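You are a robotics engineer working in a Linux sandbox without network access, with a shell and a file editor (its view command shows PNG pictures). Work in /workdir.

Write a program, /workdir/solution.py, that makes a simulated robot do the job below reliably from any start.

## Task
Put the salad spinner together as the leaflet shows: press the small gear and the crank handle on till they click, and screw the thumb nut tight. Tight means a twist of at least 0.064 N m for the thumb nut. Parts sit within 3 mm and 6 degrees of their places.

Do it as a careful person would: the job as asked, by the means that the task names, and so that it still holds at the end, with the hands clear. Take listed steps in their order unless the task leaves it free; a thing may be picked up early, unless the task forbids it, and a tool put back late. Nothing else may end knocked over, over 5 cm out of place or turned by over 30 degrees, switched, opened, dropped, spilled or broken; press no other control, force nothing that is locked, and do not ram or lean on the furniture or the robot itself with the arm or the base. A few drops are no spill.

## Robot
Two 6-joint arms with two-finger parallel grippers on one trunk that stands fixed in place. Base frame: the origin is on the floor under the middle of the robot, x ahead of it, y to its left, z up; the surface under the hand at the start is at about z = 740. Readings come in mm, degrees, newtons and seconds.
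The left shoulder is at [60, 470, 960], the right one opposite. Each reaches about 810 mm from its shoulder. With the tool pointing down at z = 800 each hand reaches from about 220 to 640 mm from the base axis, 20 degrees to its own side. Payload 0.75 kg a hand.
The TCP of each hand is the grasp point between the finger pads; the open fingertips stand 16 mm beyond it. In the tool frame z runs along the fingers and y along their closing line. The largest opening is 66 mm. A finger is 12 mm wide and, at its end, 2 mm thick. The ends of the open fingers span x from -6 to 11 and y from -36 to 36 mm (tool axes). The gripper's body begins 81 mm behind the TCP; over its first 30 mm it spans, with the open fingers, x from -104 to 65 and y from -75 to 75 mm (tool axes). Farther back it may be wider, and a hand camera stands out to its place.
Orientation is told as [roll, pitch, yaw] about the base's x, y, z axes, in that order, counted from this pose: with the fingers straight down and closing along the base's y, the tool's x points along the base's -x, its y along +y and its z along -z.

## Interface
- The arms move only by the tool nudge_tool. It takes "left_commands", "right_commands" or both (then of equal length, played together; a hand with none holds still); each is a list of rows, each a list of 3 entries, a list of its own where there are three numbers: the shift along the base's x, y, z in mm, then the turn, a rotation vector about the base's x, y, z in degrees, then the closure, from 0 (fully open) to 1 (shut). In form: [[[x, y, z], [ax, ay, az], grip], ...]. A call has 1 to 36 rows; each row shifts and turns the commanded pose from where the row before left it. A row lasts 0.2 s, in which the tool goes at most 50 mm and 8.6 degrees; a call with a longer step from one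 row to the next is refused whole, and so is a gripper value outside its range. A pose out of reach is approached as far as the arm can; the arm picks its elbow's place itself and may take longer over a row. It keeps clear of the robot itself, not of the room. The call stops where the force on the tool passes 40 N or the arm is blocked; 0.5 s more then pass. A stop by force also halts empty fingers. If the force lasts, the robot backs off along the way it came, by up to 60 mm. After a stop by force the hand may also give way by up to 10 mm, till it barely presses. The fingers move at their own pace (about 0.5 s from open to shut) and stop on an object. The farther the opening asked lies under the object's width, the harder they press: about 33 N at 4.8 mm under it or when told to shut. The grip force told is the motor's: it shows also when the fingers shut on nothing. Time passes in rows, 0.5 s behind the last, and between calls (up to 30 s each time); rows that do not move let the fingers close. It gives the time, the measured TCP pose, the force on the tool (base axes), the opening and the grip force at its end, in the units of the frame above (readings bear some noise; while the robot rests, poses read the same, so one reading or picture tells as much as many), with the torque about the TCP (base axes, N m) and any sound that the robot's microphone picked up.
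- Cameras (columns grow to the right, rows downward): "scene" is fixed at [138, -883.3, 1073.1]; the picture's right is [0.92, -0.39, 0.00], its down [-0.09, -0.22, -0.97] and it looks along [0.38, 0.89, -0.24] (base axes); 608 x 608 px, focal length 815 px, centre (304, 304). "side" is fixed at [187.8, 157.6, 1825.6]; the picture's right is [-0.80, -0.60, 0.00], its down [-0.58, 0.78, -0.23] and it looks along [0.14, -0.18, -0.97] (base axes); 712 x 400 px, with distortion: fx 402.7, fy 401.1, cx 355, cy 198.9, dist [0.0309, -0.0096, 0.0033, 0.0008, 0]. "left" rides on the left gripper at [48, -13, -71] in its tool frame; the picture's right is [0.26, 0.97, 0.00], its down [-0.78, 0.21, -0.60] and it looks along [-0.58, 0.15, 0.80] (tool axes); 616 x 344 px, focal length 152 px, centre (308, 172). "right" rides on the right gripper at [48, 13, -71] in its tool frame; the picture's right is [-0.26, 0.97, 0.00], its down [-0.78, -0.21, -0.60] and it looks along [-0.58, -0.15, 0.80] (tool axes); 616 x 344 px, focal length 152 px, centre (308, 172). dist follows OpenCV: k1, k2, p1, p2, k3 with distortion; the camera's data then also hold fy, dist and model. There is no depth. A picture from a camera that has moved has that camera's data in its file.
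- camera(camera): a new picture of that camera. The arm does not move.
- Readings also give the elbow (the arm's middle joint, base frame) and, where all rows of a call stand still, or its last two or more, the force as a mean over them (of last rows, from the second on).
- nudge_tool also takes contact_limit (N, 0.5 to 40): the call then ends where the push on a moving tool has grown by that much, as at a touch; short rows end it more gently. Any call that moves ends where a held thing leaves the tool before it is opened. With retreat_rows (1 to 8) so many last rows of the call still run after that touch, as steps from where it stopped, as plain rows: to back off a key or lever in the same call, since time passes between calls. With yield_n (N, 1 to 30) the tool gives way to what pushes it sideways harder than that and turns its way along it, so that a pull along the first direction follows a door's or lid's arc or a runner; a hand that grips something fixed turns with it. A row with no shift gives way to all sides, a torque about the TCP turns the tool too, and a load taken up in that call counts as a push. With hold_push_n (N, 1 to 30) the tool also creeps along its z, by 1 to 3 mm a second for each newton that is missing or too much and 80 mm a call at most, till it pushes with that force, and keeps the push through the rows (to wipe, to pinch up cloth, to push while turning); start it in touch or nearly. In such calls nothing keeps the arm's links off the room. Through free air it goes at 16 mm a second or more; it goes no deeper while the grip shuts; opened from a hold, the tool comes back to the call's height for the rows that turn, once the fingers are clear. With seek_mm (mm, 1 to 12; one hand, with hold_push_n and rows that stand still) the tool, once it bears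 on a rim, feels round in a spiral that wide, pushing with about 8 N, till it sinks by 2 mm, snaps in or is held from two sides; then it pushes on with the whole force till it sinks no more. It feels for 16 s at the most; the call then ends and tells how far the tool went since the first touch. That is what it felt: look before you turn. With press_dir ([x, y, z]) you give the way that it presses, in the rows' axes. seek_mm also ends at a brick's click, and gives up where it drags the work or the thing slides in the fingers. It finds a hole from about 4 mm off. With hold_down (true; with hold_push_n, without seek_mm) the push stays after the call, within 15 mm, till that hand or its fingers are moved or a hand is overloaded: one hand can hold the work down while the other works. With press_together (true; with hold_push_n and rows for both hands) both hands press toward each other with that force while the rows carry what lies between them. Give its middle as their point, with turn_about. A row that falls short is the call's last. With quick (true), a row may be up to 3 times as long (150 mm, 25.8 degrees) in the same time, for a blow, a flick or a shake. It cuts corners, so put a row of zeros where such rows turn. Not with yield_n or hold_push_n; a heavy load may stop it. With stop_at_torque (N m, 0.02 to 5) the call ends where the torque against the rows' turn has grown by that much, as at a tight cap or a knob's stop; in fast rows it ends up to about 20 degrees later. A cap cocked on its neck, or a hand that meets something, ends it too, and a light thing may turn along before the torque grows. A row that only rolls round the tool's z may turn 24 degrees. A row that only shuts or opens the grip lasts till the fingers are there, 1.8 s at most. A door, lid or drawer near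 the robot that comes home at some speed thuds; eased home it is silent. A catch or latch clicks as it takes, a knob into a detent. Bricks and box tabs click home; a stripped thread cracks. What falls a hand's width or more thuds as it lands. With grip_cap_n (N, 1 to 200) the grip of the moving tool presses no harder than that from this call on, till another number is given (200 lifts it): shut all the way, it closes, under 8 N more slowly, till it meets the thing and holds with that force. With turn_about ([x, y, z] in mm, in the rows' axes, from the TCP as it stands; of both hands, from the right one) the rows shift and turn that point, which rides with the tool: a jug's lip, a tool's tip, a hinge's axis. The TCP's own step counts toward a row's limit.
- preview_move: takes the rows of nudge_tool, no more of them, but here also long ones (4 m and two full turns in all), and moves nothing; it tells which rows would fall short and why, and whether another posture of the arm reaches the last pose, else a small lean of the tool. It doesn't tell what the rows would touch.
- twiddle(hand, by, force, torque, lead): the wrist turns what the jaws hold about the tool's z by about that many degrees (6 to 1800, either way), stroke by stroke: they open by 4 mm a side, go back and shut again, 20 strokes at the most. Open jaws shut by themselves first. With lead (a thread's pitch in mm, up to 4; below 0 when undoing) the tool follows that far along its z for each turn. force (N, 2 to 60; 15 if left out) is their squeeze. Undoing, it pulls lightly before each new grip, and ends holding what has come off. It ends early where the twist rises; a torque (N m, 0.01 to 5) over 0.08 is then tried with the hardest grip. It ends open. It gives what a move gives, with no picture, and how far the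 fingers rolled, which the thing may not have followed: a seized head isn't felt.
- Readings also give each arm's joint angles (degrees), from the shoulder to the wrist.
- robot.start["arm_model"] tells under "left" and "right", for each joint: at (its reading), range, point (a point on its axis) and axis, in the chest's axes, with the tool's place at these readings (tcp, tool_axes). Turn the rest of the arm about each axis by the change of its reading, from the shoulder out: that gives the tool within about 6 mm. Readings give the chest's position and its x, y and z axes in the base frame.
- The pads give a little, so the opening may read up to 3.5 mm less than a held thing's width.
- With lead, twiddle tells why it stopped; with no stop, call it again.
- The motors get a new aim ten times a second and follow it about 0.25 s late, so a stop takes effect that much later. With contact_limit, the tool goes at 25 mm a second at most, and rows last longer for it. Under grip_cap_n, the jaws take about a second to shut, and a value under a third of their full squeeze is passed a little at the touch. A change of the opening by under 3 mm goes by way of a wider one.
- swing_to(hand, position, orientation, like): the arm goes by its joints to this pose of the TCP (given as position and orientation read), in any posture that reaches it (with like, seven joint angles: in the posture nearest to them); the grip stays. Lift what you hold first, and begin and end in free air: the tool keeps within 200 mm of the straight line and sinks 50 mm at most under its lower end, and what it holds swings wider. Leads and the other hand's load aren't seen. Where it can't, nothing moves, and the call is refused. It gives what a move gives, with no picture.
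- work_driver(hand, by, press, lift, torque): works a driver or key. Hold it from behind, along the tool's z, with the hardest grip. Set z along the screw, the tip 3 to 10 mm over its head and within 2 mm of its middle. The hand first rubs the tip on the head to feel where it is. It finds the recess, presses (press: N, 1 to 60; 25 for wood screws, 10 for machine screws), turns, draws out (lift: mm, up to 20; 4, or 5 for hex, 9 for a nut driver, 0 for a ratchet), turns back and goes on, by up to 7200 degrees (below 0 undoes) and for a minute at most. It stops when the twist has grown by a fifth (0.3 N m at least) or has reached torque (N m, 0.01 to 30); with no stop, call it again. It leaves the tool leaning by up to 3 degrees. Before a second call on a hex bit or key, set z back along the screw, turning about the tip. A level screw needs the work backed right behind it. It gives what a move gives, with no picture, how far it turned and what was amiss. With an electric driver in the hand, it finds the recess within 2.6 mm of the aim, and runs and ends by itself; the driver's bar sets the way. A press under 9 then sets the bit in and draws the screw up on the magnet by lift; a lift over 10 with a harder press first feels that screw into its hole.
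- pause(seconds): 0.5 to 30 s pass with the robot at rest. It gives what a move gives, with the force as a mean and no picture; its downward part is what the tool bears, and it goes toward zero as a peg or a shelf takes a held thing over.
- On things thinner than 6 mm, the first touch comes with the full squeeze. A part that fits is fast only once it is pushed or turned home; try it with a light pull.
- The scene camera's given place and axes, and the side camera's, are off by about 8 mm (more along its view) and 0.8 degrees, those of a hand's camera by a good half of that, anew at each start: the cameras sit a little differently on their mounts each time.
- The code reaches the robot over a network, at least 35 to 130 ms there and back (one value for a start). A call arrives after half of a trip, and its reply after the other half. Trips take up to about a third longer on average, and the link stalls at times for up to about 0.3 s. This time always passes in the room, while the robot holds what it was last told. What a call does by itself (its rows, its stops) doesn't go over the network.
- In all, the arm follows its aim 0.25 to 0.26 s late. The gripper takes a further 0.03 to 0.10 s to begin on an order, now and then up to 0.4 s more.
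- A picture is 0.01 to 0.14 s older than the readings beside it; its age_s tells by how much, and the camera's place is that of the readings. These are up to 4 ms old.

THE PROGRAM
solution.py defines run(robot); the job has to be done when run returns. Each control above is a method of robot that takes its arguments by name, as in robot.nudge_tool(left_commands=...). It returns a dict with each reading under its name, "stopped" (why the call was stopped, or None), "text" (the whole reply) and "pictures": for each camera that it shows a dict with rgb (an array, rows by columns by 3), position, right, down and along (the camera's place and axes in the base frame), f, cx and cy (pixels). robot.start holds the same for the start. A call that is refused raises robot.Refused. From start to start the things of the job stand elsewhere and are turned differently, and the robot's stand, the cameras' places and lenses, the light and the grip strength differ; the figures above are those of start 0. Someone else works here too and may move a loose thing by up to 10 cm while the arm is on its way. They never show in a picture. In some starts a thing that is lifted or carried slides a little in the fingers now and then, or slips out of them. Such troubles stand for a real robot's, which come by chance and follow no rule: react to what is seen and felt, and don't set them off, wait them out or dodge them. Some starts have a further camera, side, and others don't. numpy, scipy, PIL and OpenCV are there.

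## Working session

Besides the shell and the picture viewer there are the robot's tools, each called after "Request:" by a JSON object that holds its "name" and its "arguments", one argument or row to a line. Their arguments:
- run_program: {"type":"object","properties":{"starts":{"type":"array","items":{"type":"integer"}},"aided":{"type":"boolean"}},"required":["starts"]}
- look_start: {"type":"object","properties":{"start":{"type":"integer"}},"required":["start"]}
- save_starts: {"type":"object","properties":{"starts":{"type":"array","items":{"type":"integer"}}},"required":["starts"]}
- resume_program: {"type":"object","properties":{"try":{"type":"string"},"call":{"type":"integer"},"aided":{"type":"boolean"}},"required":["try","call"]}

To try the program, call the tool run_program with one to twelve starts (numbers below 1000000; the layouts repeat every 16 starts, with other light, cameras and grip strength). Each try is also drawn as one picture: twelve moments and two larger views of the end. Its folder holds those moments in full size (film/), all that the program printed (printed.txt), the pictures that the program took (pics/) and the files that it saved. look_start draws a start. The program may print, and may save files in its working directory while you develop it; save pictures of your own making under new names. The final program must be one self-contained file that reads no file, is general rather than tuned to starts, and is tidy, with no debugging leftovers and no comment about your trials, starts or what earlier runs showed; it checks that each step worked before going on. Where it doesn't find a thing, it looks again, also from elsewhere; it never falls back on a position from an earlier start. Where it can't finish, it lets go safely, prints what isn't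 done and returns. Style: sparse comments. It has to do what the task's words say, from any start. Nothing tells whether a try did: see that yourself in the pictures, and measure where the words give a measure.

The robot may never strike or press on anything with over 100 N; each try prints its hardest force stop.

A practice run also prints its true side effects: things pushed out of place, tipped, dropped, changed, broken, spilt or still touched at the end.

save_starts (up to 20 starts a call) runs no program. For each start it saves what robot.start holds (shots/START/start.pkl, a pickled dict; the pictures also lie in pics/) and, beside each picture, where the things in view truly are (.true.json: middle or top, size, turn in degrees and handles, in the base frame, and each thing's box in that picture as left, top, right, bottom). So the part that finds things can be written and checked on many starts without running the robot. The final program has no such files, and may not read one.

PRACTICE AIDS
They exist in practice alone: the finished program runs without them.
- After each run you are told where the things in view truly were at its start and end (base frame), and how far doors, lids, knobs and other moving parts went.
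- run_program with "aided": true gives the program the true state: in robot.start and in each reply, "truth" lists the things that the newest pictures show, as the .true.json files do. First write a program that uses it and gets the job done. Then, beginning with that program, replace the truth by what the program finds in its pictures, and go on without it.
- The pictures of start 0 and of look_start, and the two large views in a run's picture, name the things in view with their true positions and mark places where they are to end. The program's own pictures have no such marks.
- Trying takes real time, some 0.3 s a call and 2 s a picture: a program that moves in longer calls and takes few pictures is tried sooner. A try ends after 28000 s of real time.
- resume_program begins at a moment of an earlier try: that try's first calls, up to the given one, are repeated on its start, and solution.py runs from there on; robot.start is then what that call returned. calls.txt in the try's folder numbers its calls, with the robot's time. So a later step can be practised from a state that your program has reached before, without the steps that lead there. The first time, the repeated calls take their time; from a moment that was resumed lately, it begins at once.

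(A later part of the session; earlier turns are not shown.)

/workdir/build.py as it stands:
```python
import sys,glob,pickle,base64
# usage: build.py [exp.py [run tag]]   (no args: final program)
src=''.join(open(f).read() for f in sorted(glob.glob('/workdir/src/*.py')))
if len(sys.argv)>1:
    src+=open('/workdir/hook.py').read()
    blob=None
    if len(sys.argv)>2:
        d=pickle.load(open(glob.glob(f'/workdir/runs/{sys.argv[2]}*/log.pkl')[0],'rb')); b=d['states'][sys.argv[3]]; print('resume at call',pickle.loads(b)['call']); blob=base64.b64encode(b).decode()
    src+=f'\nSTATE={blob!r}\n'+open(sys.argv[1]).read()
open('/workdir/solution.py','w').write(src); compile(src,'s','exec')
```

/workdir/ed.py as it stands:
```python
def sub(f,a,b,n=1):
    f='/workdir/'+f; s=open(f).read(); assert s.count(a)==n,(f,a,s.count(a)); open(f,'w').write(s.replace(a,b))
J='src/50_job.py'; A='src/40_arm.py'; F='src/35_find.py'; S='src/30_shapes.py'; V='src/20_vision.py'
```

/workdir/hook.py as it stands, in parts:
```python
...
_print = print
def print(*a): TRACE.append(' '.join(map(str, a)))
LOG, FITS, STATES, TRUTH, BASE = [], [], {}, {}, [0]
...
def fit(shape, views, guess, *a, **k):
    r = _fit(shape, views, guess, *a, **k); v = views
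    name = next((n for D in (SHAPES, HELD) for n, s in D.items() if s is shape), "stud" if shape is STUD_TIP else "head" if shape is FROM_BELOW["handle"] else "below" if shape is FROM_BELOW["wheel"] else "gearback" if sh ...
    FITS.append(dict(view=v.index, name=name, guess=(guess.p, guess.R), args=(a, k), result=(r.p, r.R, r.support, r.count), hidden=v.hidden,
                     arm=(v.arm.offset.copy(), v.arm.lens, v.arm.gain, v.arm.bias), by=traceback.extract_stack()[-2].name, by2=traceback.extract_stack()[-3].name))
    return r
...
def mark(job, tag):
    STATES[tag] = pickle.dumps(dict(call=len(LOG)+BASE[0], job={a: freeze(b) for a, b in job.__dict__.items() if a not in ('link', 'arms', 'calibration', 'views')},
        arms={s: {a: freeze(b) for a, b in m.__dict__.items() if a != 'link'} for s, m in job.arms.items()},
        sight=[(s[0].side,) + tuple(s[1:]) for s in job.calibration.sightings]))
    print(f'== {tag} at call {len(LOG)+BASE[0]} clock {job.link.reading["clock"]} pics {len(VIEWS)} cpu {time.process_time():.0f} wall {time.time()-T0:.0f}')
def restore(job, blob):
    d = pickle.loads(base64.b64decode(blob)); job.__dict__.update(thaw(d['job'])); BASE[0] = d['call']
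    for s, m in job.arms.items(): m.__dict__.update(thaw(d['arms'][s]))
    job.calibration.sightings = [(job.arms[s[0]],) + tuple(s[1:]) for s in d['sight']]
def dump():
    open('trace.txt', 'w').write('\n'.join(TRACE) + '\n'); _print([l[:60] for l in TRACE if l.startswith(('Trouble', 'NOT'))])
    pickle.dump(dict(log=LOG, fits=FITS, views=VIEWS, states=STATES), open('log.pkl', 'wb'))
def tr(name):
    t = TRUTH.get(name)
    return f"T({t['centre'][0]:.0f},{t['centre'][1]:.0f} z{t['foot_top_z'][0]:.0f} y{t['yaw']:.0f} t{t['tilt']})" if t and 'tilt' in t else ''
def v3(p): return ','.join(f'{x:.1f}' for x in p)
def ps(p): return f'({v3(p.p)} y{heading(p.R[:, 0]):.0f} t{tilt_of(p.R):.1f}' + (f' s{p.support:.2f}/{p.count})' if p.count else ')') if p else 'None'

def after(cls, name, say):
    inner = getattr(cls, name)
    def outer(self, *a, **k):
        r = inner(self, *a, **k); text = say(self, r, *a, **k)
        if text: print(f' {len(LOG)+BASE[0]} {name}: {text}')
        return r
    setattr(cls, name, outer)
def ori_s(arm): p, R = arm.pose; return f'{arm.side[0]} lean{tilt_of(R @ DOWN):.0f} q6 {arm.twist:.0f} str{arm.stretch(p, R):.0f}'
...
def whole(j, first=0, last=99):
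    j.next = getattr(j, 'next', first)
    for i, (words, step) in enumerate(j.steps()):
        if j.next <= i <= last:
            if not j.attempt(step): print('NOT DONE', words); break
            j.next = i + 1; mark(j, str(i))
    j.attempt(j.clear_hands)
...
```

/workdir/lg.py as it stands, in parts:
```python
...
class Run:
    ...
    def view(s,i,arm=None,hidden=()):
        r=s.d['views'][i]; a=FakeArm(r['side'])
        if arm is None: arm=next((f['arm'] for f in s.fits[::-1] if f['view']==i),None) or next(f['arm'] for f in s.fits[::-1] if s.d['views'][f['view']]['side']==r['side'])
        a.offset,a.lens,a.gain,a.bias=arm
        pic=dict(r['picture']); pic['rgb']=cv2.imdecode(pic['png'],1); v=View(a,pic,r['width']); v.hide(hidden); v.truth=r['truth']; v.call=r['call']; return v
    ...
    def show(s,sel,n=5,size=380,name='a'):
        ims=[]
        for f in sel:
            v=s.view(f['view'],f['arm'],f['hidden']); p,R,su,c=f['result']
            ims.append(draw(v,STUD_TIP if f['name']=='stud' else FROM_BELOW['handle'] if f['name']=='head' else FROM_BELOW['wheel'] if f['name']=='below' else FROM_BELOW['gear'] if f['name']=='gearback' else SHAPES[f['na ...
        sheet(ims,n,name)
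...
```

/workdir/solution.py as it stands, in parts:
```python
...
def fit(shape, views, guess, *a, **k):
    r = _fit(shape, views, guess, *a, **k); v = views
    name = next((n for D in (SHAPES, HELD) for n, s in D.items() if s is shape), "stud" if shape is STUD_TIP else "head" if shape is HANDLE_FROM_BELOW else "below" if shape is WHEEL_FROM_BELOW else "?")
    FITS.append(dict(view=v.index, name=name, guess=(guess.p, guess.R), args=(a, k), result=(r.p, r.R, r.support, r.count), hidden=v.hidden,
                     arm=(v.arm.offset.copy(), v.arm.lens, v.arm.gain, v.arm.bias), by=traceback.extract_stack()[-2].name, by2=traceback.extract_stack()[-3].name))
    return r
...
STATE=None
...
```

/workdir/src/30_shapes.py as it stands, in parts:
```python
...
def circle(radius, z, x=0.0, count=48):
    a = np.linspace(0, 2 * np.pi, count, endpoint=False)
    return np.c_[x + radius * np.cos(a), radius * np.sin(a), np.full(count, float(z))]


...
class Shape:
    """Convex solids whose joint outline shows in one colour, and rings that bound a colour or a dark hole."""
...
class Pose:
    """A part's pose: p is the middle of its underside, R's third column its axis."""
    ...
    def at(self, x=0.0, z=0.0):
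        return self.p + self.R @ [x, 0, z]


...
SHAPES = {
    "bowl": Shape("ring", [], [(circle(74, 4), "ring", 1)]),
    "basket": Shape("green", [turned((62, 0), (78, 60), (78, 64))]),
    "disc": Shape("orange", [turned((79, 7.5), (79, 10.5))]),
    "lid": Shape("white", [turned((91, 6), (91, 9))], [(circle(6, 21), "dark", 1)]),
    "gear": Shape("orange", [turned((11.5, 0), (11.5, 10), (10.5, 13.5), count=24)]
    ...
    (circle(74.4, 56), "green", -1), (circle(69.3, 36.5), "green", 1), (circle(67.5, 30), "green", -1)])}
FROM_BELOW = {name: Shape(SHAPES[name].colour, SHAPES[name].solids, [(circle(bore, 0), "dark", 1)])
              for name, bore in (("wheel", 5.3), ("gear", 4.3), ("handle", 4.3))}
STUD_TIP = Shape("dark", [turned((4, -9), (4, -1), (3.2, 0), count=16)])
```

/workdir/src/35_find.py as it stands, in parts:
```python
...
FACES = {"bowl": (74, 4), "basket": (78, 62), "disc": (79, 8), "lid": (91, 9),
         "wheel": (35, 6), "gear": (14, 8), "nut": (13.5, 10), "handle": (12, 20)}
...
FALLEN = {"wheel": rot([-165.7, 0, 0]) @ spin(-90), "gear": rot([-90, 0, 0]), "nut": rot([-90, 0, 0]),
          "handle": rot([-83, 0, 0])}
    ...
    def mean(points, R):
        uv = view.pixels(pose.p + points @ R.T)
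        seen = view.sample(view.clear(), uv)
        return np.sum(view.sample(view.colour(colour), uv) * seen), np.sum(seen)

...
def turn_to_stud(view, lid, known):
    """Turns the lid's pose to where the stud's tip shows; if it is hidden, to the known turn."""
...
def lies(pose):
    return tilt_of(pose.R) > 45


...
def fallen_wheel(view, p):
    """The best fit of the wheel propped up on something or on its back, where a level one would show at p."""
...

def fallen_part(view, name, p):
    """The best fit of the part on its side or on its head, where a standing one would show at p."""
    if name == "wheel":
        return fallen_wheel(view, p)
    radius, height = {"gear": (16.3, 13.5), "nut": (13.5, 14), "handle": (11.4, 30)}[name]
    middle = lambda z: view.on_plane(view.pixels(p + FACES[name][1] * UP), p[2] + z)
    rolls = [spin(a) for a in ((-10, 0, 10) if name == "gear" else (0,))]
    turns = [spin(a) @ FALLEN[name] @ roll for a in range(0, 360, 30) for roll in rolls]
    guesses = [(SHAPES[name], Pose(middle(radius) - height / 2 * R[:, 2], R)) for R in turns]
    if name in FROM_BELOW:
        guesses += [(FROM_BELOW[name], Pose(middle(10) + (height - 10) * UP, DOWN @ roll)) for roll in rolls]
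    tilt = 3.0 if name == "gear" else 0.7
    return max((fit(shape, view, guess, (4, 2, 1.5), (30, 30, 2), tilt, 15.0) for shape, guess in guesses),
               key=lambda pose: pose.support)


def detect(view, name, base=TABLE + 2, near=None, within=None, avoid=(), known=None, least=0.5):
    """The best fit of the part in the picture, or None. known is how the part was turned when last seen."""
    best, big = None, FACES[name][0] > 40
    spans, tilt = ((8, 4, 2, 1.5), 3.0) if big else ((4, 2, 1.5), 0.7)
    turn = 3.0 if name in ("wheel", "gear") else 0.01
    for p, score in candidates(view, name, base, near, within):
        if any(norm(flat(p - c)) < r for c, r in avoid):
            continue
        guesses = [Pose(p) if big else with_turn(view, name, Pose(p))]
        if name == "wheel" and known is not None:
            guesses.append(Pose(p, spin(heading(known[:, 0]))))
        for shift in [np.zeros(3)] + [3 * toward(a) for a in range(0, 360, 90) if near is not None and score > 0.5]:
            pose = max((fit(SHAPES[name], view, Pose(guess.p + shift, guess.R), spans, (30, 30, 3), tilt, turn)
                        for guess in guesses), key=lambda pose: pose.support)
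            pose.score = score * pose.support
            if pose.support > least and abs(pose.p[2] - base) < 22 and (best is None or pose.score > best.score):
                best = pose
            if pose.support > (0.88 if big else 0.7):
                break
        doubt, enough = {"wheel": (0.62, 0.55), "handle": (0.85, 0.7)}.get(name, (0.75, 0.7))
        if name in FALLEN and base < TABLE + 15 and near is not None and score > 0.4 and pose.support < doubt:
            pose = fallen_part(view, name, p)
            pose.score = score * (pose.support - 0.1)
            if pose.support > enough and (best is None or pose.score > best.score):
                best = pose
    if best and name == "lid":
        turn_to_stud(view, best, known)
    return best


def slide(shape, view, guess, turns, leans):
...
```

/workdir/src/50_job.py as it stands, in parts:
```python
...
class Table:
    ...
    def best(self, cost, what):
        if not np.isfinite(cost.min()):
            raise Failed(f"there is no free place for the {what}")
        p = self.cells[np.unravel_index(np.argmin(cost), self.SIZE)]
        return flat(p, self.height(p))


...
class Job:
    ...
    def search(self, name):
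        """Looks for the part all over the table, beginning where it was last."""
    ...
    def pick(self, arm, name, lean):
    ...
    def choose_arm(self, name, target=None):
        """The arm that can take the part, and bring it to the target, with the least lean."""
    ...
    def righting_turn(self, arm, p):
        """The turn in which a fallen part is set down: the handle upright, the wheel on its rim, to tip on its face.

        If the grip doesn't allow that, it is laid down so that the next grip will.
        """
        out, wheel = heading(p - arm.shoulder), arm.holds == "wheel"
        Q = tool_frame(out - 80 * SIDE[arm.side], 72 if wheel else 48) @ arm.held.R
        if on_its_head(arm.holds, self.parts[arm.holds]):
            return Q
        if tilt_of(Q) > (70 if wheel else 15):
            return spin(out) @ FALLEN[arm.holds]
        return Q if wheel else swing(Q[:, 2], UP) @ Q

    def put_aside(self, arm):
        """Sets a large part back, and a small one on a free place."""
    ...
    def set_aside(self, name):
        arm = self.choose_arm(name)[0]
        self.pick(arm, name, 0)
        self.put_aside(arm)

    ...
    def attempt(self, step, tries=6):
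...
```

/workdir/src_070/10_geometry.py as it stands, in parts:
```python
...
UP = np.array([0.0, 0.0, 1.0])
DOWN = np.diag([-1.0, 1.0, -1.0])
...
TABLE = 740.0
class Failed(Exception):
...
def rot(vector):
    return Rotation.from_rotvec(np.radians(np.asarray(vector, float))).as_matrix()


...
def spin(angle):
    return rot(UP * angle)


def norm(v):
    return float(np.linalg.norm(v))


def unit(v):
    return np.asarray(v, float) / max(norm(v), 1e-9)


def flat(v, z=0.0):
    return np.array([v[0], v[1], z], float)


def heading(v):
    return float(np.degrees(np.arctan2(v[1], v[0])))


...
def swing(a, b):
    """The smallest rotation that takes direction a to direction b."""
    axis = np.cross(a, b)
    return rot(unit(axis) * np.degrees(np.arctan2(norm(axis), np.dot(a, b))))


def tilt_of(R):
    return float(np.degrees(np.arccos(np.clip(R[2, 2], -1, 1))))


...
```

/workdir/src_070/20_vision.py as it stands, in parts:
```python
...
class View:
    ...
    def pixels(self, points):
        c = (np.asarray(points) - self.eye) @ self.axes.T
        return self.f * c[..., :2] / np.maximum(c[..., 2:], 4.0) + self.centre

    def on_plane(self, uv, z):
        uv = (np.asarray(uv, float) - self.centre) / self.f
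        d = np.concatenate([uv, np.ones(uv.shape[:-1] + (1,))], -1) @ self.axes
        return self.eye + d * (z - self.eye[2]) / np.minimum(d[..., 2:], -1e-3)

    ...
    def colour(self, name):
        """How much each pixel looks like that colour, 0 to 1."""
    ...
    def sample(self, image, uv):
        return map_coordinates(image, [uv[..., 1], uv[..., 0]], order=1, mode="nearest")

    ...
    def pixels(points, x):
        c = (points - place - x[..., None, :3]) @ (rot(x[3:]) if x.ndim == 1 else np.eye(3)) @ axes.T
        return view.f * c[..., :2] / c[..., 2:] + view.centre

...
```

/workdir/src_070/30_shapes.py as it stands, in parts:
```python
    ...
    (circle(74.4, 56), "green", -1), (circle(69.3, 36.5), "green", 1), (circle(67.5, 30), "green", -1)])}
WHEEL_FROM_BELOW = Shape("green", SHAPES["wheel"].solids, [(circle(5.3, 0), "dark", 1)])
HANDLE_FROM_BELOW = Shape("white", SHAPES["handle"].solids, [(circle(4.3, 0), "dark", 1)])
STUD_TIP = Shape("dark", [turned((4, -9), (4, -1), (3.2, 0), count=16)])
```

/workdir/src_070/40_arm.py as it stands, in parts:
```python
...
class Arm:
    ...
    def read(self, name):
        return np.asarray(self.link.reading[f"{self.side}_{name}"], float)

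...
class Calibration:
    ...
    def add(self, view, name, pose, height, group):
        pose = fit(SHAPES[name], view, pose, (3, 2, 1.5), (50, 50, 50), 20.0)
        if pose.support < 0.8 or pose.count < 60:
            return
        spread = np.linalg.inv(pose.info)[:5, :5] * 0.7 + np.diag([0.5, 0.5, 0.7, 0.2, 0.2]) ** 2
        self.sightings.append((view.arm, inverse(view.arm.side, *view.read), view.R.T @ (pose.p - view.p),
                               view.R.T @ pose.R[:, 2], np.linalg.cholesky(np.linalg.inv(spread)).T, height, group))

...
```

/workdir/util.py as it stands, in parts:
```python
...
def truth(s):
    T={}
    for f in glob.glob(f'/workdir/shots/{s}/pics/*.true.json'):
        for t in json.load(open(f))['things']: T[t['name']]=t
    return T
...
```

```bash
cd /workdir && python3 - <<'E'
from ed import *
sub(F,'''        doubt, enough = {"wheel": (0.62, 0.55), "handle": (0.85, 0.7)}.get(name, (0.75, 0.7))
        if name in FALLEN and base < TABLE + 15 and near is not None and score > 0.4 and pose.support < doubt:
''','''        doubt, enough, sight = {"wheel": (0.62, 0.55, 600), "handle": (0.85, 0.7, 600)}.get(name, (0.8, 0.7, 300))
        close = near is not None and norm(p - view.eye) < sight
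        if name in FALLEN and base < TABLE + 15 and close and score > 0.4 and pose.support < doubt:
''')
sub(J,'''"""The turn in which a fallen part is set down: the handle upright, the wheel on its rim, to tip on its face.''','''"""The turn in which a fallen part is set down: upright, but the wheel on its rim, to tip on its face.''')
E
cat > x21.py <<'E'
def run(robot):
    for t in robot.start.get('truth', []): TRUTH[t['name'].split()[-1]] = t
    j=Job(robot)
    if STATE: restore(j,STATE)
    try: go(j)
    except Exception: print(traceback.format_exc()); _print('CRASH')
    dump()
NAME = ['gear']; MODE = [0]
after(Job, 'measure_held', lambda j, r, arm, v: f'{ps(r)} {tr(arm.holds)} {ori_s(arm)} w{arm.width}' if lies(j.parts[arm.holds]) else '')
after(Job, 'release', lambda j, r, arm: f'{ori_s(arm)} {tr(NAME[0])}')
after(Job, 'righting_turn', lambda j, r, arm, p: f'{tilt_of(r):.0f}')
after(Arm, 'grip', lambda arm, r, w, **k: f'{w} -> {arm.width} tcp {v3(arm.pose[0])} {tr(NAME[0])}')
_detect = detect
def flipped(pose): 
    q = Pose(pose.at(0, 13.5), pose.R @ rot([0, 180, 0]), pose.support, pose.count); q.score = getattr(pose, 'score', 1); return q
def detect(view, name, *a, **k):
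    pose = _detect(view, name, *a, **k)
    if name == NAME[0] and len(a) > 1: print('  detect', view.index, ps(pose), f'ax{heading(pose.R[:, 2]):.0f}' if pose else '', tr(name))
    return flipped(pose) if pose and MODE[0] and name == NAME[0] else pose
def flip(j):
    MODE[0] = 1
    try: j.search(NAME[0]); j.set_aside(NAME[0])
    finally: MODE[0] = 0
    j.parts[NAME[0]] = Pose(flat(j.parts[NAME[0]].p, 744))
    print('Trouble INJECT', NAME[0], tr(NAME[0]))
def fetch(j):
    name = NAME[0]; target = flat(j.spot, 880)
    arm, lean, needed = j.choose_arm(name, target)
    if needed > max(lean + 8, 20):
        j.set_aside(name)
        arm, lean, _ = j.choose_arm(name, target)
    j.pick(arm, name, lean)
    if lies(j.parts[name]): raise Failed('fallen over')
    j.put_aside(arm)
def go(j):
    whole(j, 0, 4)
    for name, n in (('gear', 1), ('gear', 2), ('nut', 1)):
        NAME[0] = name
        for k in range(n): j.attempt(lambda: flip(j), 2)
        mark(j, f'{name}{n}')
        ok = j.attempt(lambda: fetch(j), 4); print('Trouble RESULT', ok, tr(name))
E
python3 build.py x21.py
```

```text
(no output)
```

Request:
{"name": "run_program", "arguments": {
  "starts": [152,153,154,155],
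  "aided": true
}}

```text
start 152: the program ran to its end; ended at 460 s after 386 calls; force stops 0; side effects: none; picture: runs/071_start152/film.png
truly, at the start (base frame, mm): spinner bowl middle [522.0, -18.0, 783.0], turned -84.0 degrees; spinner basket middle [434.0, 330.0, 776.0], turned -91.0 degrees; drive disc middle [585.0, 223.0, 766.0], turned -91.0 degrees; spinner lid middle [540.0, -243.0, 771.0], turned -86.0 degrees; crank wheel middle [370.0, -371.0, 762.0], turned -131.0 degrees; small gear middle [370.0, 37.0, 747.0], turned 30.0 degrees; thumb nut middle [547.0, -378.0, 751.0], turned -62.0 degrees; crank handle middle [477.0, -377.0, 759.0], turned -174.0 degrees; black parts tray middle [481.0, -291.0, 746.0], turned -86.0 degrees; grey parts tray middle [508.0, 279.0, 746.0], turned -91.0 degrees; green napkin middle [497.0, -636.0, 758.0]
truly, at the end (base frame, mm): spinner bowl middle [380.0, -4.0, 783.0], turned -83.0 degrees; spinner basket middle [380.0, -4.0, 781.0], turned -126.0 degrees; drive disc middle [380.0, -4.0, 829.0], turned -116.0 degrees; spinner lid middle [381.0, -3.0, 847.0], turned -125.0 degrees; crank wheel middle [382.0, -370.0, 762.0], turned -131.0 degrees; small gear middle [438.0, -245.0, 751.0], turned 126.0 degrees; thumb nut middle [521.0, -290.0, 751.0], turned 153.0 degrees; crank handle middle [489.0, -376.0, 759.0], turned -174.0 degrees; black parts tray middle [493.0, -290.0, 746.0], turned -86.0 degrees; grey parts tray middle [508.0, 279.0, 746.0], turned -91.0 degrees; green napkin middle [497.0, -636.0, 758.0]; spinner leaflet middle [809.0, 40.0, 873.0], turned -91.0 degrees; blue checked towel middle [777.0, -643.0, 756.0]
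['Trouble INJECT gear T(440,-274 z744 y-154 t180)', 'Trouble RESULT True T(452,-267 z744 y-154 t180)', 'Trouble INJECT gear T(426,-241 z744 y-65 t90)', 'Trouble INJECT gear T(429,-246 z744 y126 t180)', 'Trouble RESULT True T(431,-243 z744 y126 t180)', 'Trouble INJECT nut T(466,-301 z738 y15 t90)', 'Trouble: fallen over.', 'Trouble RESULT True T(521,-290 z744 y153 t0)']

start 153: the program ran to its end; ended at 596 s after 458 calls; force stops 0; side effects: none; picture: runs/071_start153/film.png
truly, at the start (base frame, mm): spinner bowl middle [465.0, 35.0, 783.0], turned -90.0 degrees; spinner basket middle [377.0, 353.0, 776.0], turned -93.0 degrees; drive disc middle [525.0, 240.0, 766.0], turned -93.0 degrees; spinner lid middle [516.0, -257.0, 771.0], turned 138.0 degrees; crank wheel middle [313.0, -335.0, 762.0], turned 134.0 degrees; small gear middle [505.0, -88.0, 747.0], turned -100.0 degrees; thumb nut middle [286.0, 12.0, 747.0], turned 60.0 degrees; crank handle middle [286.0, -138.0, 759.0], turned 164.0 degrees; grey parts tray middle [450.0, 299.0, 746.0], turned -93.0 degrees; black parts tray middle [440.0, -255.0, 746.0], turned -90.0 degrees
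truly, at the end (base frame, mm): spinner bowl middle [360.0, -3.0, 783.0], turned -90.0 degrees; spinner basket middle [359.0, -3.0, 781.0], turned -130.0 degrees; drive disc middle [360.0, -4.0, 829.0], turned -124.0 degrees; spinner lid middle [361.0, -5.0, 847.0], turned -117.0 degrees; crank wheel middle [316.0, -338.0, 763.0], turned 134.0 degrees; small gear middle [520.0, -313.0, 751.0], turned -67.0 degrees; thumb nut middle [417.0, -217.0, 751.0], turned 42.0 degrees; crank handle middle [366.0, -454.0, 755.0], turned 101.0 degrees; black parts tray middle [443.0, -258.0, 746.0], turned -90.0 degrees; grey parts tray middle [450.0, 299.0, 746.0], turned -93.0 degrees; green napkin middle [447.0, -586.0, 758.0]
['Trouble INJECT gear T(520,-333 z744 y-50 t180)', 'Trouble RESULT True T(522,-333 z744 y-51 t180)', 'Trouble INJECT gear T(514,-305 z744 y14 t90)', 'Trouble INJECT gear T(518,-313 z744 y-67 t180)', 'Trouble RESULT True T(520,-313 z744 y-67 t180)', 'Trouble INJECT nut T(408,-209 z741 y-154 t90)', 'Trouble: fallen over.', 'Trouble RESULT True T(417,-217 z744 y42 t0)']

start 154: the program ran to its end; ended at 488 s after 399 calls; force stops 0; side effects: none; picture: runs/071_start154/film.png
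truly, at the start (base frame, mm): spinner bowl middle [533.0, 49.0, 783.0], turned -77.0 degrees; spinner basket middle [426.0, 393.0, 776.0], turned -94.0 degrees; drive disc middle [571.0, 277.0, 766.0], turned -94.0 degrees; spinner lid middle [552.0, -210.0, 771.0], turned -90.0 degrees; crank wheel middle [381.0, -310.0, 762.0], turned 57.0 degrees; small gear middle [589.0, -342.0, 751.0], turned 129.0 degrees; thumb nut middle [316.0, 2.0, 747.0], turned 106.0 degrees; crank handle middle [347.0, -154.0, 759.0], turned -48.0 degrees; black parts tray middle [490.0, -255.0, 746.0], turned -90.0 degrees; grey parts tray middle [497.0, 337.0, 746.0], turned -94.0 degrees
truly, at the end (base frame, mm): spinner bowl middle [361.0, 44.0, 783.0], turned -79.0 degrees; spinner basket middle [361.0, 44.0, 781.0], turned -134.0 degrees; drive disc middle [361.0, 44.0, 829.0], turned -131.0 degrees; spinner lid middle [362.0, 43.0, 847.0], turned -122.0 degrees; crank wheel middle [382.0, -309.0, 763.0], turned 57.0 degrees; small gear middle [456.0, -228.0, 751.0], turned -66.0 degrees; thumb nut middle [475.0, -469.0, 747.0], turned 36.0 degrees; crank handle middle [348.0, -153.0, 759.0], turned -48.0 degrees; green napkin middle [497.0, -585.0, 756.0]; black parts tray middle [491.0, -254.0, 746.0], turned -90.0 degrees; blue checked towel middle [777.0, -593.0, 756.0]; grey parts tray middle [497.0, 337.0, 746.0], turned -94.0 degrees
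['Trouble INJECT gear T(467,-250 z744 y-14 t180)', 'Trouble RESULT True T(475,-247 z744 y-13 t180)', 'Trouble INJECT gear T(453,-214 z741 y-158 t90)', 'Trouble INJECT gear T(451,-229 z744 y-65 t180)', 'Trouble RESULT True T(456,-228 z744 y-66 t180)', 'Trouble INJECT nut T(474,-461 z734 y171 t90)', 'Trouble: fallen over.', 'Trouble RESULT True T(475,-469 z740 y36 t0)']

start 155: the program ran to its end; ended at 477 s after 390 calls; force stops 0; side effects: none; picture: runs/071_start155/film.png
truly, at the start (base frame, mm): spinner bowl middle [343.0, -57.0, 783.0], turned -102.0 degrees; spinner basket middle [352.0, 271.0, 776.0], turned -88.0 degrees; drive disc middle [509.0, 172.0, 766.0], turned -88.0 degrees; spinner lid middle [501.0, -305.0, 771.0], turned -93.0 degrees; crank wheel middle [324.0, -265.0, 762.0], turned -66.0 degrees; small gear middle [552.0, 4.0, 747.0], turned 43.0 degrees; thumb nut middle [491.0, -523.0, 747.0], turned 169.0 degrees; crank handle middle [523.0, -93.0, 755.0], turned -150.0 degrees; black parts tray middle [436.0, -347.0, 746.0], turned -93.0 degrees; grey parts tray middle [429.0, 224.0, 746.0], turned -88.0 degrees; green napkin middle [447.0, -686.0, 758.0]
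truly, at the end (base frame, mm): spinner bowl middle [353.0, -21.0, 783.0], turned -103.0 degrees; spinner basket middle [353.0, -22.0, 781.0], turned -113.0 degrees; drive disc middle [353.0, -22.0, 829.0], turned -114.0 degrees; spinner lid middle [353.0, -21.0, 847.0], turned -123.0 degrees; crank wheel middle [325.0, -265.0, 763.0], turned -66.0 degrees; small gear middle [482.0, -359.0, 751.0], turned 109.0 degrees; thumb nut middle [440.0, -268.0, 751.0], turned 122.0 degrees; crank handle middle [523.0, -93.0, 755.0], turned -150.0 degrees; black parts tray middle [437.0, -347.0, 746.0], turned -93.0 degrees; grey parts tray middle [429.0, 224.0, 746.0], turned -88.0 degrees; green napkin middle [447.0, -685.0, 756.0]
['Trouble INJECT gear T(480,-385 z744 y129 t180)', 'Trouble RESULT True T(470,-424 z744 y131 t180)', 'Trouble INJECT gear T(476,-353 z738 y6 t90)', 'Trouble INJECT gear T(478,-358 z744 y110 t180)', 'Trouble RESULT True T(482,-359 z744 y109 t180)', 'Trouble INJECT nut T(428,-288 z742 y16 t90)', 'Trouble: fallen over.', 'Trouble RESULT True T(440,-268 z744 y122 t0)']
```

```bash
cd /workdir && awk '/^== 4/,/^== gear2/' runs/071_start154/trace.txt | cut -c1-200 | head -70
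```

```text
== 4 at call 189 clock 209.1 pics 41 cpu 9 wall 148
  detect 41 (603.2,-338.8,742.5 y2 t0.0 s0.49/33) ax21 T(589,-342 z744 y129 t0)
  detect 41 None  T(589,-342 z744 y129 t0)
  detect 42 (603.9,-337.8,742.3 y3 t0.0 s0.71/25) ax179 T(589,-342 z744 y129 t0)
  detect 42 None  T(589,-342 z744 y129 t0)
 195 search: gear (603.9,-337.8,755.8 y-177 t180.0 s0.71/25) T(589,-342 z744 y129 t0)
  detect 43 (606.2,-338.9,743.9 y10 t0.1 s0.87/85) ax118 T(589,-342 z744 y129 t0)
 203 grip: 0 -> 31.8 tcp 596.5,-335.5,759.8 T(589,-342 z744 y130 t0)
 204 pick: gear (606.2,-338.9,757.4 y-170 t179.9 s0.87/85) r lean35 q6 -101 str458 w31.8 held 7.0,0.0,7.9 T(590,-342 z769 y129 t0)
 204 free_place: 464.0,-216.0,744.0
 204 righting_turn: 97
 208 measure_held: (459.8,-212.1,830.5 y-174 t97.6 s0.85/102) T(444,-214 z806 y33 t82) r lean48 q6 -126 str472 w31.8
 215 push: 0.0 (463.3,-215.6,761.4 y-171 t96.4) T(448,-218 z738 y33 t83) F-1
 216 grip: 45 -> 45.3 tcp 465.4,-220.2,772.0 T(467,-250 z744 y-14 t180)
 217 release: r lean50 q6 -130 str480 T(467,-250 z744 y-14 t180)
  detect 45 (482.0,-246.6,755.5 y-164 t179.5 s0.72/58) ax10 T(467,-250 z744 y-14 t180)
  detect 45 None  T(467,-250 z744 y-14 t180)
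 220 search: gear (482.1,-246.6,742.0 y16 t0.5 s0.72/58) T(467,-250 z744 y-14 t180)
Trouble INJECT gear T(467,-250 z744 y-14 t180)
== gear1 at call 220 clock 252.3 pics 46 cpu 10 wall 171
  detect 46 (481.8,-246.2,745.8 y17 t0.0 s0.85/77) ax-80 T(467,-250 z744 y-14 t180)
 228 grip: 0 -> 30.6 tcp 481.5,-246.6,762.0 T(467,-251 z744 y-15 t180)
 229 pick: gear (481.8,-246.2,744.9 y17 t0.0 s0.85/77) r lean11 q6 -1 str440 w31.3 held 2.9,0.0,16.8 T(468,-251 z770 y-15 t180)
 229 free_place: 488.0,-244.0,744.0
 239 push: 0.0 (488.9,-242.9,746.8 y17 t0.3) T(475,-247 z744 y-14 t180) F2
 240 grip: 45 -> 44.8 tcp 488.8,-242.9,762.0 T(475,-247 z744 y-13 t180)
 241 release: r lean11 q6 -3 str449 T(475,-247 z744 y-13 t180)
Trouble RESULT True T(475,-247 z744 y-13 t180)
 242 grip: 58.8 -> 58.9 tcp 489.5,-243.0,791.7 T(475,-247 z744 y-13 t180)
  detect 48 (489.9,-242.0,742.0 y2 t0.0 s0.53/34) ax160 T(475,-247 z744 y-13 t180)
  detect 48 None  T(475,-247 z744 y-13 t180)
 245 search: gear (489.9,-242.0,755.5 y-178 t180.0 s0.53/34) T(475,-247 z744 y-13 t180)
  detect 49 (489.8,-242.2,746.9 y18 t0.0 s0.88/87) ax-142 T(475,-247 z744 y-13 t180)
  detect 50 (489.1,-243.2,747.4 y18 t0.1 s0.85/81) ax153 T(475,-247 z744 y-13 t180)
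  detect 51 (489.1,-241.8,747.6 y17 t0.0 s0.87/84) ax96 T(475,-247 z744 y-13 t180)
 256 grip: 0 -> 31.6 tcp 494.7,-248.7,759.5 T(474,-249 z743 y-14 t177)
 257 pick: gear (489.1,-241.8,759.3 y-163 t180.0 s0.87/84) r lean35 q6 45 str547 w31.6 held 7.1,0.0,5.1 T(477,-248 z770 y-12 t180)
 257 free_place: 464.0,-216.0,744.0
 257 righting_turn: 97
 261 measure_held: (459.4,-212.5,830.2 y16 t97.9 s0.90/113) T(442,-211 z806 y-174 t98) r lean48 q6 -125 str473 w31.6
 268 push: 0.0 (465.5,-215.1,761.1 y18 t96.6) T(448,-214 z738 y-171 t97) F-0
 269 grip: 45 -> 45.5 tcp 467.5,-219.0,769.8 T(453,-214 z741 y-158 t90)
 270 release: r lean50 q6 -129 str482 T(453,-214 z741 y-158 t90)
  detect 53 (469.2,-216.5,758.4 y23 t91.2 s1.00/56) ax113 T(453,-214 z741 y-158 t90)
  detect 53 None  T(453,-214 z741 y-158 t90)
 273 search: gear (464.0,-204.0,758.1 y-157 t88.8 s1.00/56) T(453,-214 z741 y-158 t90)
Trouble INJECT gear T(453,-214 z741 y-158 t90)
  detect 54 (468.2,-216.1,758.6 y24 t89.5 s1.00/53) ax114 T(453,-214 z741 y-158 t90)
  detect 54 None  T(453,-214 z741 y-158 t90)
 275 search: gear (462.8,-203.8,758.7 y-156 t90.5 s1.00/53) T(453,-214 z741 y-158 t90)
  detect 55 (468.7,-215.0,760.3 y24 t90.1 s0.99/87) ax114 T(453,-214 z741 y-158 t90)
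 282 grip: 0 -> 30.7 tcp 469.6,-215.3,767.4 T(452,-214 z740 y-158 t90)
 283 pick: gear (463.3,-202.6,760.2 y-156 t89.9 s0.99/87) r lean35 q6 60 str479 w30.7 held 7.5,-0.0,14.0 T(453,-214 z767 y-157 t90)
 283 free_place: 464.0,-216.0,744.0
 283 righting_turn: 0
 287 measure_held: (458.9,-206.7,814.2 y42 t0.8 s0.48/28) T(448,-220 z814 y-55 t179) r lean55 q6 -131 str477 w30.7
 293 push: 0.0 (465.4,-214.7,746.4 y32 t0.8) T(452,-229 z747 y-65 t180) F-2
 294 grip: 45 -> 45.9 tcp 468.7,-231.9,761.0 T(451,-229 z744 y-65 t180)
 295 release: r lean56 q6 -137 str452 T(451,-229 z744 y-65 t180)
  detect 57 (463.3,-223.1,742.4 y8 t0.0 s0.40/27) ax-18 T(451,-229 z744 y-65 t180)
  detect 57 None  T(451,-229 z744 y-65 t180)
  detect 58 (464.9,-224.2,743.4 y25 t0.1 s0.71/54) ax43 T(451,-229 z744 y-65 t180)
  detect 58 None  T(451,-229 z744 y-65 t180)
 300 search: gear (464.9,-224.2,756.9 y-155 t179.9 s0.71/54) T(451,-229 z744 y-65 t180)
Trouble INJECT gear T(451,-229 z744 y-65 t180)
== gear2 at call 300 clock 359.8 pics 59 cpu 14 wall 227
```

```bash
cd /workdir && cat > t95.py <<'E'
from lg import *
from multiprocessing import Pool
def one(d):
    out=[]
    try: r=Run(d)
    except Exception as e: return out
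    seen=set()
    for f in r.fits:
        if f['name']=='gear' and f.get('by2')=='detect' and f['view'] not in seen:
            seen.add(f['view']); v=r.view(f['view'],f['arm']); t=v.truth.get('gear')
            if not t or 'tilt' not in t or 5<t['tilt']<170: continue
            c=np.array(t['centre'],float); z=t['foot_top_z'][0]
            q=detect(v,'gear',z,flat(c,z),60,least=.3)
            if q and not lies(q) and norm(flat(q.p-c))<40:
                dk=[v.sample(v.colour('dark'),v.pixels(q.p+circle(r_,10))).mean() for r_ in (2,8)]
                out.append((d,f['view'],t['tilt'],round(norm(v.eye-c)),round(q.support,2),round(float(dk[0]-dk[1]),2)))
    return out
if __name__=='__main__':
    D=[d.split('/')[-2] for t in sys.argv[1:] for d in sorted(glob.glob(f'/workdir/runs/{t}*/'))]
    O=sum(Pool().map(one,D),[])
    for lo,hi in((0,170),(170,300),(300,900)):
        for up in(1,0):
            x=np.sort([o[5] for o in O if lo<o[3]<=hi and (o[2]<90)==up]); print(lo,hi,'up' if up else 'down',len(x),x[:5],x[-5:])
E
timeout 500 python3 t95.py 057 060 061 062 063 071
```

```text
0 170 up 123 [-0.15 -0.12 -0.1  -0.06 -0.06] [0.06 0.07 0.07 0.07 0.07]
0 170 down 16 [0.94 0.94 0.98 1.01 1.03] [1.22 1.24 1.42 1.43 1.47]
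170 300 up 15 [-0.23 -0.15 -0.1  -0.08 -0.07] [-0.01 -0.   -0.    0.01  0.02]
170 300 down 7 [0.92 0.93 1.06 1.08 1.19] [1.06 1.08 1.19 1.21 1.53]
300 900 up 121 [-0.38 -0.28 -0.26 -0.24 -0.23] [-0.    0.    0.01  0.02  0.06]
300 900 down 0 [] []
```

```bash
cd /workdir && python3 - <<'E'
from ed import *
sub(S,'''FROM_BELOW = {name: Shape(SHAPES[name].colour, SHAPES[name].solids, [(circle(bore, 0), "dark", 1)])
              for name, bore in (("wheel", 5.3), ("gear", 4.3), ("handle", 4.3))}
''','''WHEEL_FROM_BELOW = Shape("green", SHAPES["wheel"].solids, [(circle(5.3, 0), "dark", 1)])
HANDLE_FROM_BELOW = Shape("white", SHAPES["handle"].solids, [(circle(4.3, 0), "dark", 1)])
''')
sub(F,'FROM_BELOW["wheel"]','WHEEL_FROM_BELOW')
s=open(F).read()
a=s.index('def fallen_part'); b=s.index('def detect')
s=s[:a]+'''def fallen_part(view, name, p):
    """The best fit of the part on its side, or of the handle on its head, where a standing one would show at p."""
    if name == "wheel":
        return fallen_wheel(view, p)
    radius, half, tilt = {"gear": (16.3, 6.5, 3.0), "nut": (13.5, 7, 0.7), "handle": (11.4, 15, 0.7)}[name]
    middle = view.on_plane(view.pixels(p + FACES[name][1] * UP), p[2] + radius)
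    rolls = (-10, 0, 10) if name == "gear" else (0,)
    turns = [spin(a) @ FALLEN[name] @ spin(b) for a in range(0, 360, 30) for b in rolls]
    guesses = [(SHAPES[name], Pose(middle - half * R[:, 2], R)) for R in turns]
    guesses += [(HANDLE_FROM_BELOW, Pose(middle + 18 * UP, DOWN))] * (name == "handle")
    return max((fit(shape, view, guess, (4, 2, 1.5), (30, 30, 2), tilt, 15.0) for shape, guess in guesses),
               key=lambda pose: pose.support)


def shows_bore(view, gear):
    """Whether the gear's upper face has a hole in it, as only its underside has."""
    middle, round_it = (view.sample(view.colour("dark"), view.pixels(gear.p + circle(r, 10))).mean() for r in (2, 8))
    return middle - round_it > 0.5


'''+s[b:]
open(F,'w').write(s)
sub(F,'''        turn_to_stud(view, best, known)
    return best''','''        turn_to_stud(view, best, known)
    if best and name == "gear" and not lies(best) and shows_bore(view, best):
        best.p, best.R = best.at(0, 10), best.R @ DOWN
    return best''')
sub(F,'(0.8, 0.7, 300)','(0.75, 0.7, 300)')
sub('hook.py','''"head" if shape is FROM_BELOW["handle"] else "below" if shape is FROM_BELOW["wheel"] else "gearback" if shape is FROM_BELOW["gear"] else''','''"head" if shape is HANDLE_FROM_BELOW else "below" if shape is WHEEL_FROM_BELOW else''')
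sub('lg.py','''FROM_BELOW['handle'] if f['name']=='head' else FROM_BELOW['wheel'] if f['name']=='below' else FROM_BELOW['gear'] if f['name']=='gearback' else''','''HANDLE_FROM_BELOW if f['name']=='head' else WHEEL_FROM_BELOW if f['name']=='below' else''')
sub('x21.py','''    for name, n in (('gear', 1), ('gear', 2), ('nut', 1)):''','''    for name, n in (('gear', 1), ('gear', 1), ('gear', 1)):''')
sub('x21.py','''print('Trouble RESULT', ok, tr(name))
''','''print('Trouble RESULT', ok, tr(name))
        EDGE[0] += 1
    whole(j, 5, 6)
EDGE = [0]; _rt = Job.righting_turn
def rt(j, arm, p):
    Q = _rt(j, arm, p)
    if MODE[0] and EDGE[0]: Q = swing(Q[:, 2], unit(flat(Q[:, 2]))) @ Q
    return Q
Job.righting_turn = rt
''')
E
python3 build.py x21.py
```

```text
(no output)
```

Request:
{"name": "run_program", "arguments": {
  "starts": [156,157,158,159],
  "aided": true
}}

```text
start 156: the program ran to its end; ended at 652 s after 498 calls; force stops 0; side effects: none; picture: runs/072_start156/film.png
truly, at the start (base frame, mm): spinner bowl middle [576.0, -24.0, 783.0], turned 76.0 degrees; spinner basket middle [411.0, 311.0, 776.0], turned -84.0 degrees; drive disc middle [575.0, 224.0, 766.0], turned -84.0 degrees; spinner lid middle [572.0, -279.0, 772.0], turned 64.0 degrees; crank wheel middle [395.0, -374.0, 762.0], turned -90.0 degrees; small gear middle [349.0, 4.0, 747.0], turned -31.0 degrees; thumb nut middle [298.0, -390.0, 747.0], turned 70.0 degrees; crank handle middle [297.0, -229.0, 755.0], turned -166.0 degrees; grey parts tray middle [491.0, 270.0, 746.0], turned -84.0 degrees; black parts tray middle [490.0, -305.0, 746.0], turned -90.0 degrees
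truly, at the end (base frame, mm): spinner bowl middle [365.0, 4.0, 783.0], turned 79.0 degrees; spinner basket middle [366.0, 4.0, 781.0], turned -116.0 degrees; drive disc middle [365.0, 5.0, 829.0], turned -115.0 degrees; spinner lid middle [364.0, 6.0, 847.0], turned -123.0 degrees; crank wheel middle [395.0, -374.0, 763.0], turned -90.0 degrees; small gear middle [365.0, 5.0, 848.0], turned 98.0 degrees; thumb nut middle [298.0, -390.0, 747.0], turned 70.0 degrees; crank handle middle [297.0, -229.0, 755.0], turned -166.0 degrees; black parts tray middle [490.0, -304.0, 746.0], turned -90.0 degrees; grey parts tray middle [491.0, 270.0, 746.0], turned -84.0 degrees; green napkin middle [498.0, -636.0, 758.0]
['Trouble INJECT gear T(447,-282 z744 y161 t180)', 'Trouble: fallen over.', 'Trouble: fallen over.', 'Trouble: fallen over.', 'Trouble: fallen over.', 'Trouble RESULT False T(427,-247 z768 y58 t90)', 'Trouble INJECT gear T(428,-246 z742 y-163 t90)', 'Trouble: fallen over.', 'Trouble RESULT True T(435,-253 z744 y103 t0)', 'Trouble INJECT gear T(435,-248 z738 y-158 t90)', 'Trouble: fallen over.', 'Trouble RESULT True T(438,-251 z744 y71 t0)']

start 157: the program ran to its end; ended at 587 s after 470 calls; force stops 0; side effects: none; picture: runs/072_start157/film.png
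truly, at the start (base frame, mm): spinner bowl middle [514.0, 110.0, 783.0], turned 91.0 degrees; spinner basket middle [355.0, 461.0, 776.0], turned -89.0 degrees; drive disc middle [510.0, 360.0, 766.0], turned -89.0 degrees; spinner lid middle [502.0, -110.0, 771.0], turned -90.0 degrees; crank wheel middle [367.0, -273.0, 762.0], turned -96.0 degrees; small gear middle [300.0, -42.0, 751.0], turned -7.0 degrees; thumb nut middle [538.0, -237.0, 751.0], turned 136.0 degrees; crank handle middle [286.0, -175.0, 759.0], turned -105.0 degrees; grey parts tray middle [431.0, 413.0, 746.0], turned -89.0 degrees; black parts tray middle [440.0, -155.0, 746.0], turned -90.0 degrees; spinner leaflet middle [800.0, 183.0, 873.0], turned -96.0 degrees
truly, at the end (base frame, mm): spinner bowl middle [348.0, 82.0, 783.0], turned 90.0 degrees; spinner basket middle [348.0, 81.0, 781.0], turned -139.0 degrees; drive disc middle [348.0, 82.0, 829.0], turned -128.0 degrees; spinner lid middle [348.0, 82.0, 847.0], turned -118.0 degrees; crank wheel middle [367.0, -272.0, 762.0], turned -96.0 degrees; small gear middle [348.0, 82.0, 848.0], turned -143.0 degrees; thumb nut middle [538.0, -237.0, 751.0], turned 136.0 degrees; crank handle middle [286.0, -175.0, 759.0], turned -106.0 degrees; grey parts tray middle [431.0, 413.0, 746.0], turned -89.0 degrees; black parts tray middle [440.0, -155.0, 746.0], turned -90.0 degrees; green napkin middle [447.0, -486.0, 758.0]
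['Trouble INJECT gear T(397,-165 z744 y-47 t180)', 'Trouble: fallen over.', 'Trouble: fallen over.', 'Trouble: fallen over.', 'Trouble: fallen over.', 'Trouble RESULT False T(375,-140 z769 y43 t90)', 'Trouble INJECT gear T(361,-115 z744 y144 t0)', 'Trouble RESULT True T(365,-120 z744 y-162 t0)', 'Trouble INJECT gear T(382,-138 z740 y37 t90)', 'Trouble: fallen over.', 'Trouble RESULT True T(379,-142 z744 y-160 t0)']

start 158: the program ran to its end; ended at 616 s after 475 calls; force stops 0; side effects: none; picture: runs/072_start158/film.png
truly, at the start (base frame, mm): spinner bowl middle [486.0, 50.0, 783.0], turned -173.0 degrees; spinner basket middle [475.0, 373.0, 776.0], turned -84.0 degrees; drive disc middle [638.0, 285.0, 766.0], turned -84.0 degrees; spinner lid middle [606.0, -231.0, 771.0], turned -85.0 degrees; crank wheel middle [445.0, -325.0, 762.0], turned -90.0 degrees; small gear middle [446.0, -80.0, 747.0], turned 88.0 degrees; thumb nut middle [349.0, -287.0, 747.0], turned 167.0 degrees; crank handle middle [491.0, -450.0, 755.0], turned -14.0 degrees
truly, at the end (base frame, mm): spinner bowl middle [408.0, 8.0, 783.0], turned -171.0 degrees; spinner basket middle [408.0, 9.0, 781.0], turned -124.0 degrees; drive disc middle [407.0, 9.0, 829.0], turned -120.0 degrees; spinner lid middle [407.0, 9.0, 847.0], turned -127.0 degrees; crank wheel middle [446.0, -323.0, 763.0], turned -90.0 degrees; small gear middle [407.0, 9.0, 848.0], turned -167.0 degrees; thumb nut middle [349.0, -287.0, 747.0], turned 167.0 degrees; crank handle middle [491.0, -450.0, 755.0], turned -14.0 degrees; black parts tray middle [541.0, -254.0, 746.0], turned -90.0 degrees; grey parts tray middle [555.0, 331.0, 746.0], turned -84.0 degrees; green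 napkin middle [547.0, -586.0, 758.0]
['Trouble INJECT gear T(474,-204 z737 y26 t90)', 'Trouble: fallen over.', 'Trouble RESULT True T(481,-200 z744 y164 t0)', 'Trouble INJECT gear T(469,-208 z737 y23 t90)', 'Trouble: fallen over.', 'Trouble RESULT True T(481,-201 z744 y154 t0)', 'Trouble INJECT gear T(469,-208 z738 y26 t90)', 'Trouble: fallen over.', 'Trouble RESULT True T(480,-201 z744 y171 t0)']

start 159: the program ran to its end; ended at 623 s after 499 calls; force stops 0; side effects: none; picture: runs/072_start159/film.png
truly, at the start (base frame, mm): spinner bowl middle [512.0, 53.0, 783.0], turned 179.0 degrees; spinner basket middle [375.0, 384.0, 776.0], turned -96.0 degrees; drive disc middle [516.0, 264.0, 766.0], turned -96.0 degrees; spinner lid middle [491.0, -214.0, 771.0], turned -87.0 degrees; crank wheel middle [332.0, -299.0, 762.0], turned -51.0 degrees; small gear middle [510.0, -364.0, 751.0], turned 118.0 degrees; thumb nut middle [269.0, 54.0, 747.0], turned -4.0 degrees; crank handle middle [417.0, -396.0, 759.0], turned 115.0 degrees; grey parts tray middle [444.0, 326.0, 746.0], turned -96.0 degrees; black parts tray middle [432.0, -262.0, 746.0], turned -87.0 degrees
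truly, at the end (base frame, mm): spinner bowl middle [359.0, -9.0, 783.0], turned 176.0 degrees; spinner basket middle [359.0, -8.0, 781.0], turned -135.0 degrees; drive disc middle [359.0, -8.0, 829.0], turned -131.0 degrees; spinner lid middle [360.0, -8.0, 847.0], turned -125.0 degrees; crank wheel middle [340.0, -297.0, 762.0], turned -51.0 degrees; small gear middle [359.0, -8.0, 848.0], turned 136.0 degrees; thumb nut middle [307.0, -468.0, 747.0], turned -72.0 degrees; crank handle middle [420.0, -394.0, 759.0], turned 113.0 degrees; grey parts tray middle [444.0, 326.0, 746.0], turned -96.0 degrees; black parts tray middle [440.0, -260.0, 746.0], turned -86.0 degrees; green napkin middle [447.0, -586.0, 758.0]
['Trouble INJECT gear T(445,-333 z744 y107 t180)', 'Trouble: fallen over.', 'Trouble RESULT True T(449,-304 z744 y161 t0)', 'Trouble INJECT gear T(445,-298 z739 y14 t90)', 'Trouble: fallen over.', 'Trouble RESULT True T(448,-300 z744 y126 t0)', 'Trouble INJECT gear T(447,-297 z744 y-166 t90)', 'Trouble: fallen over.', 'Trouble RESULT True T(449,-300 z744 y103 t0)']
```

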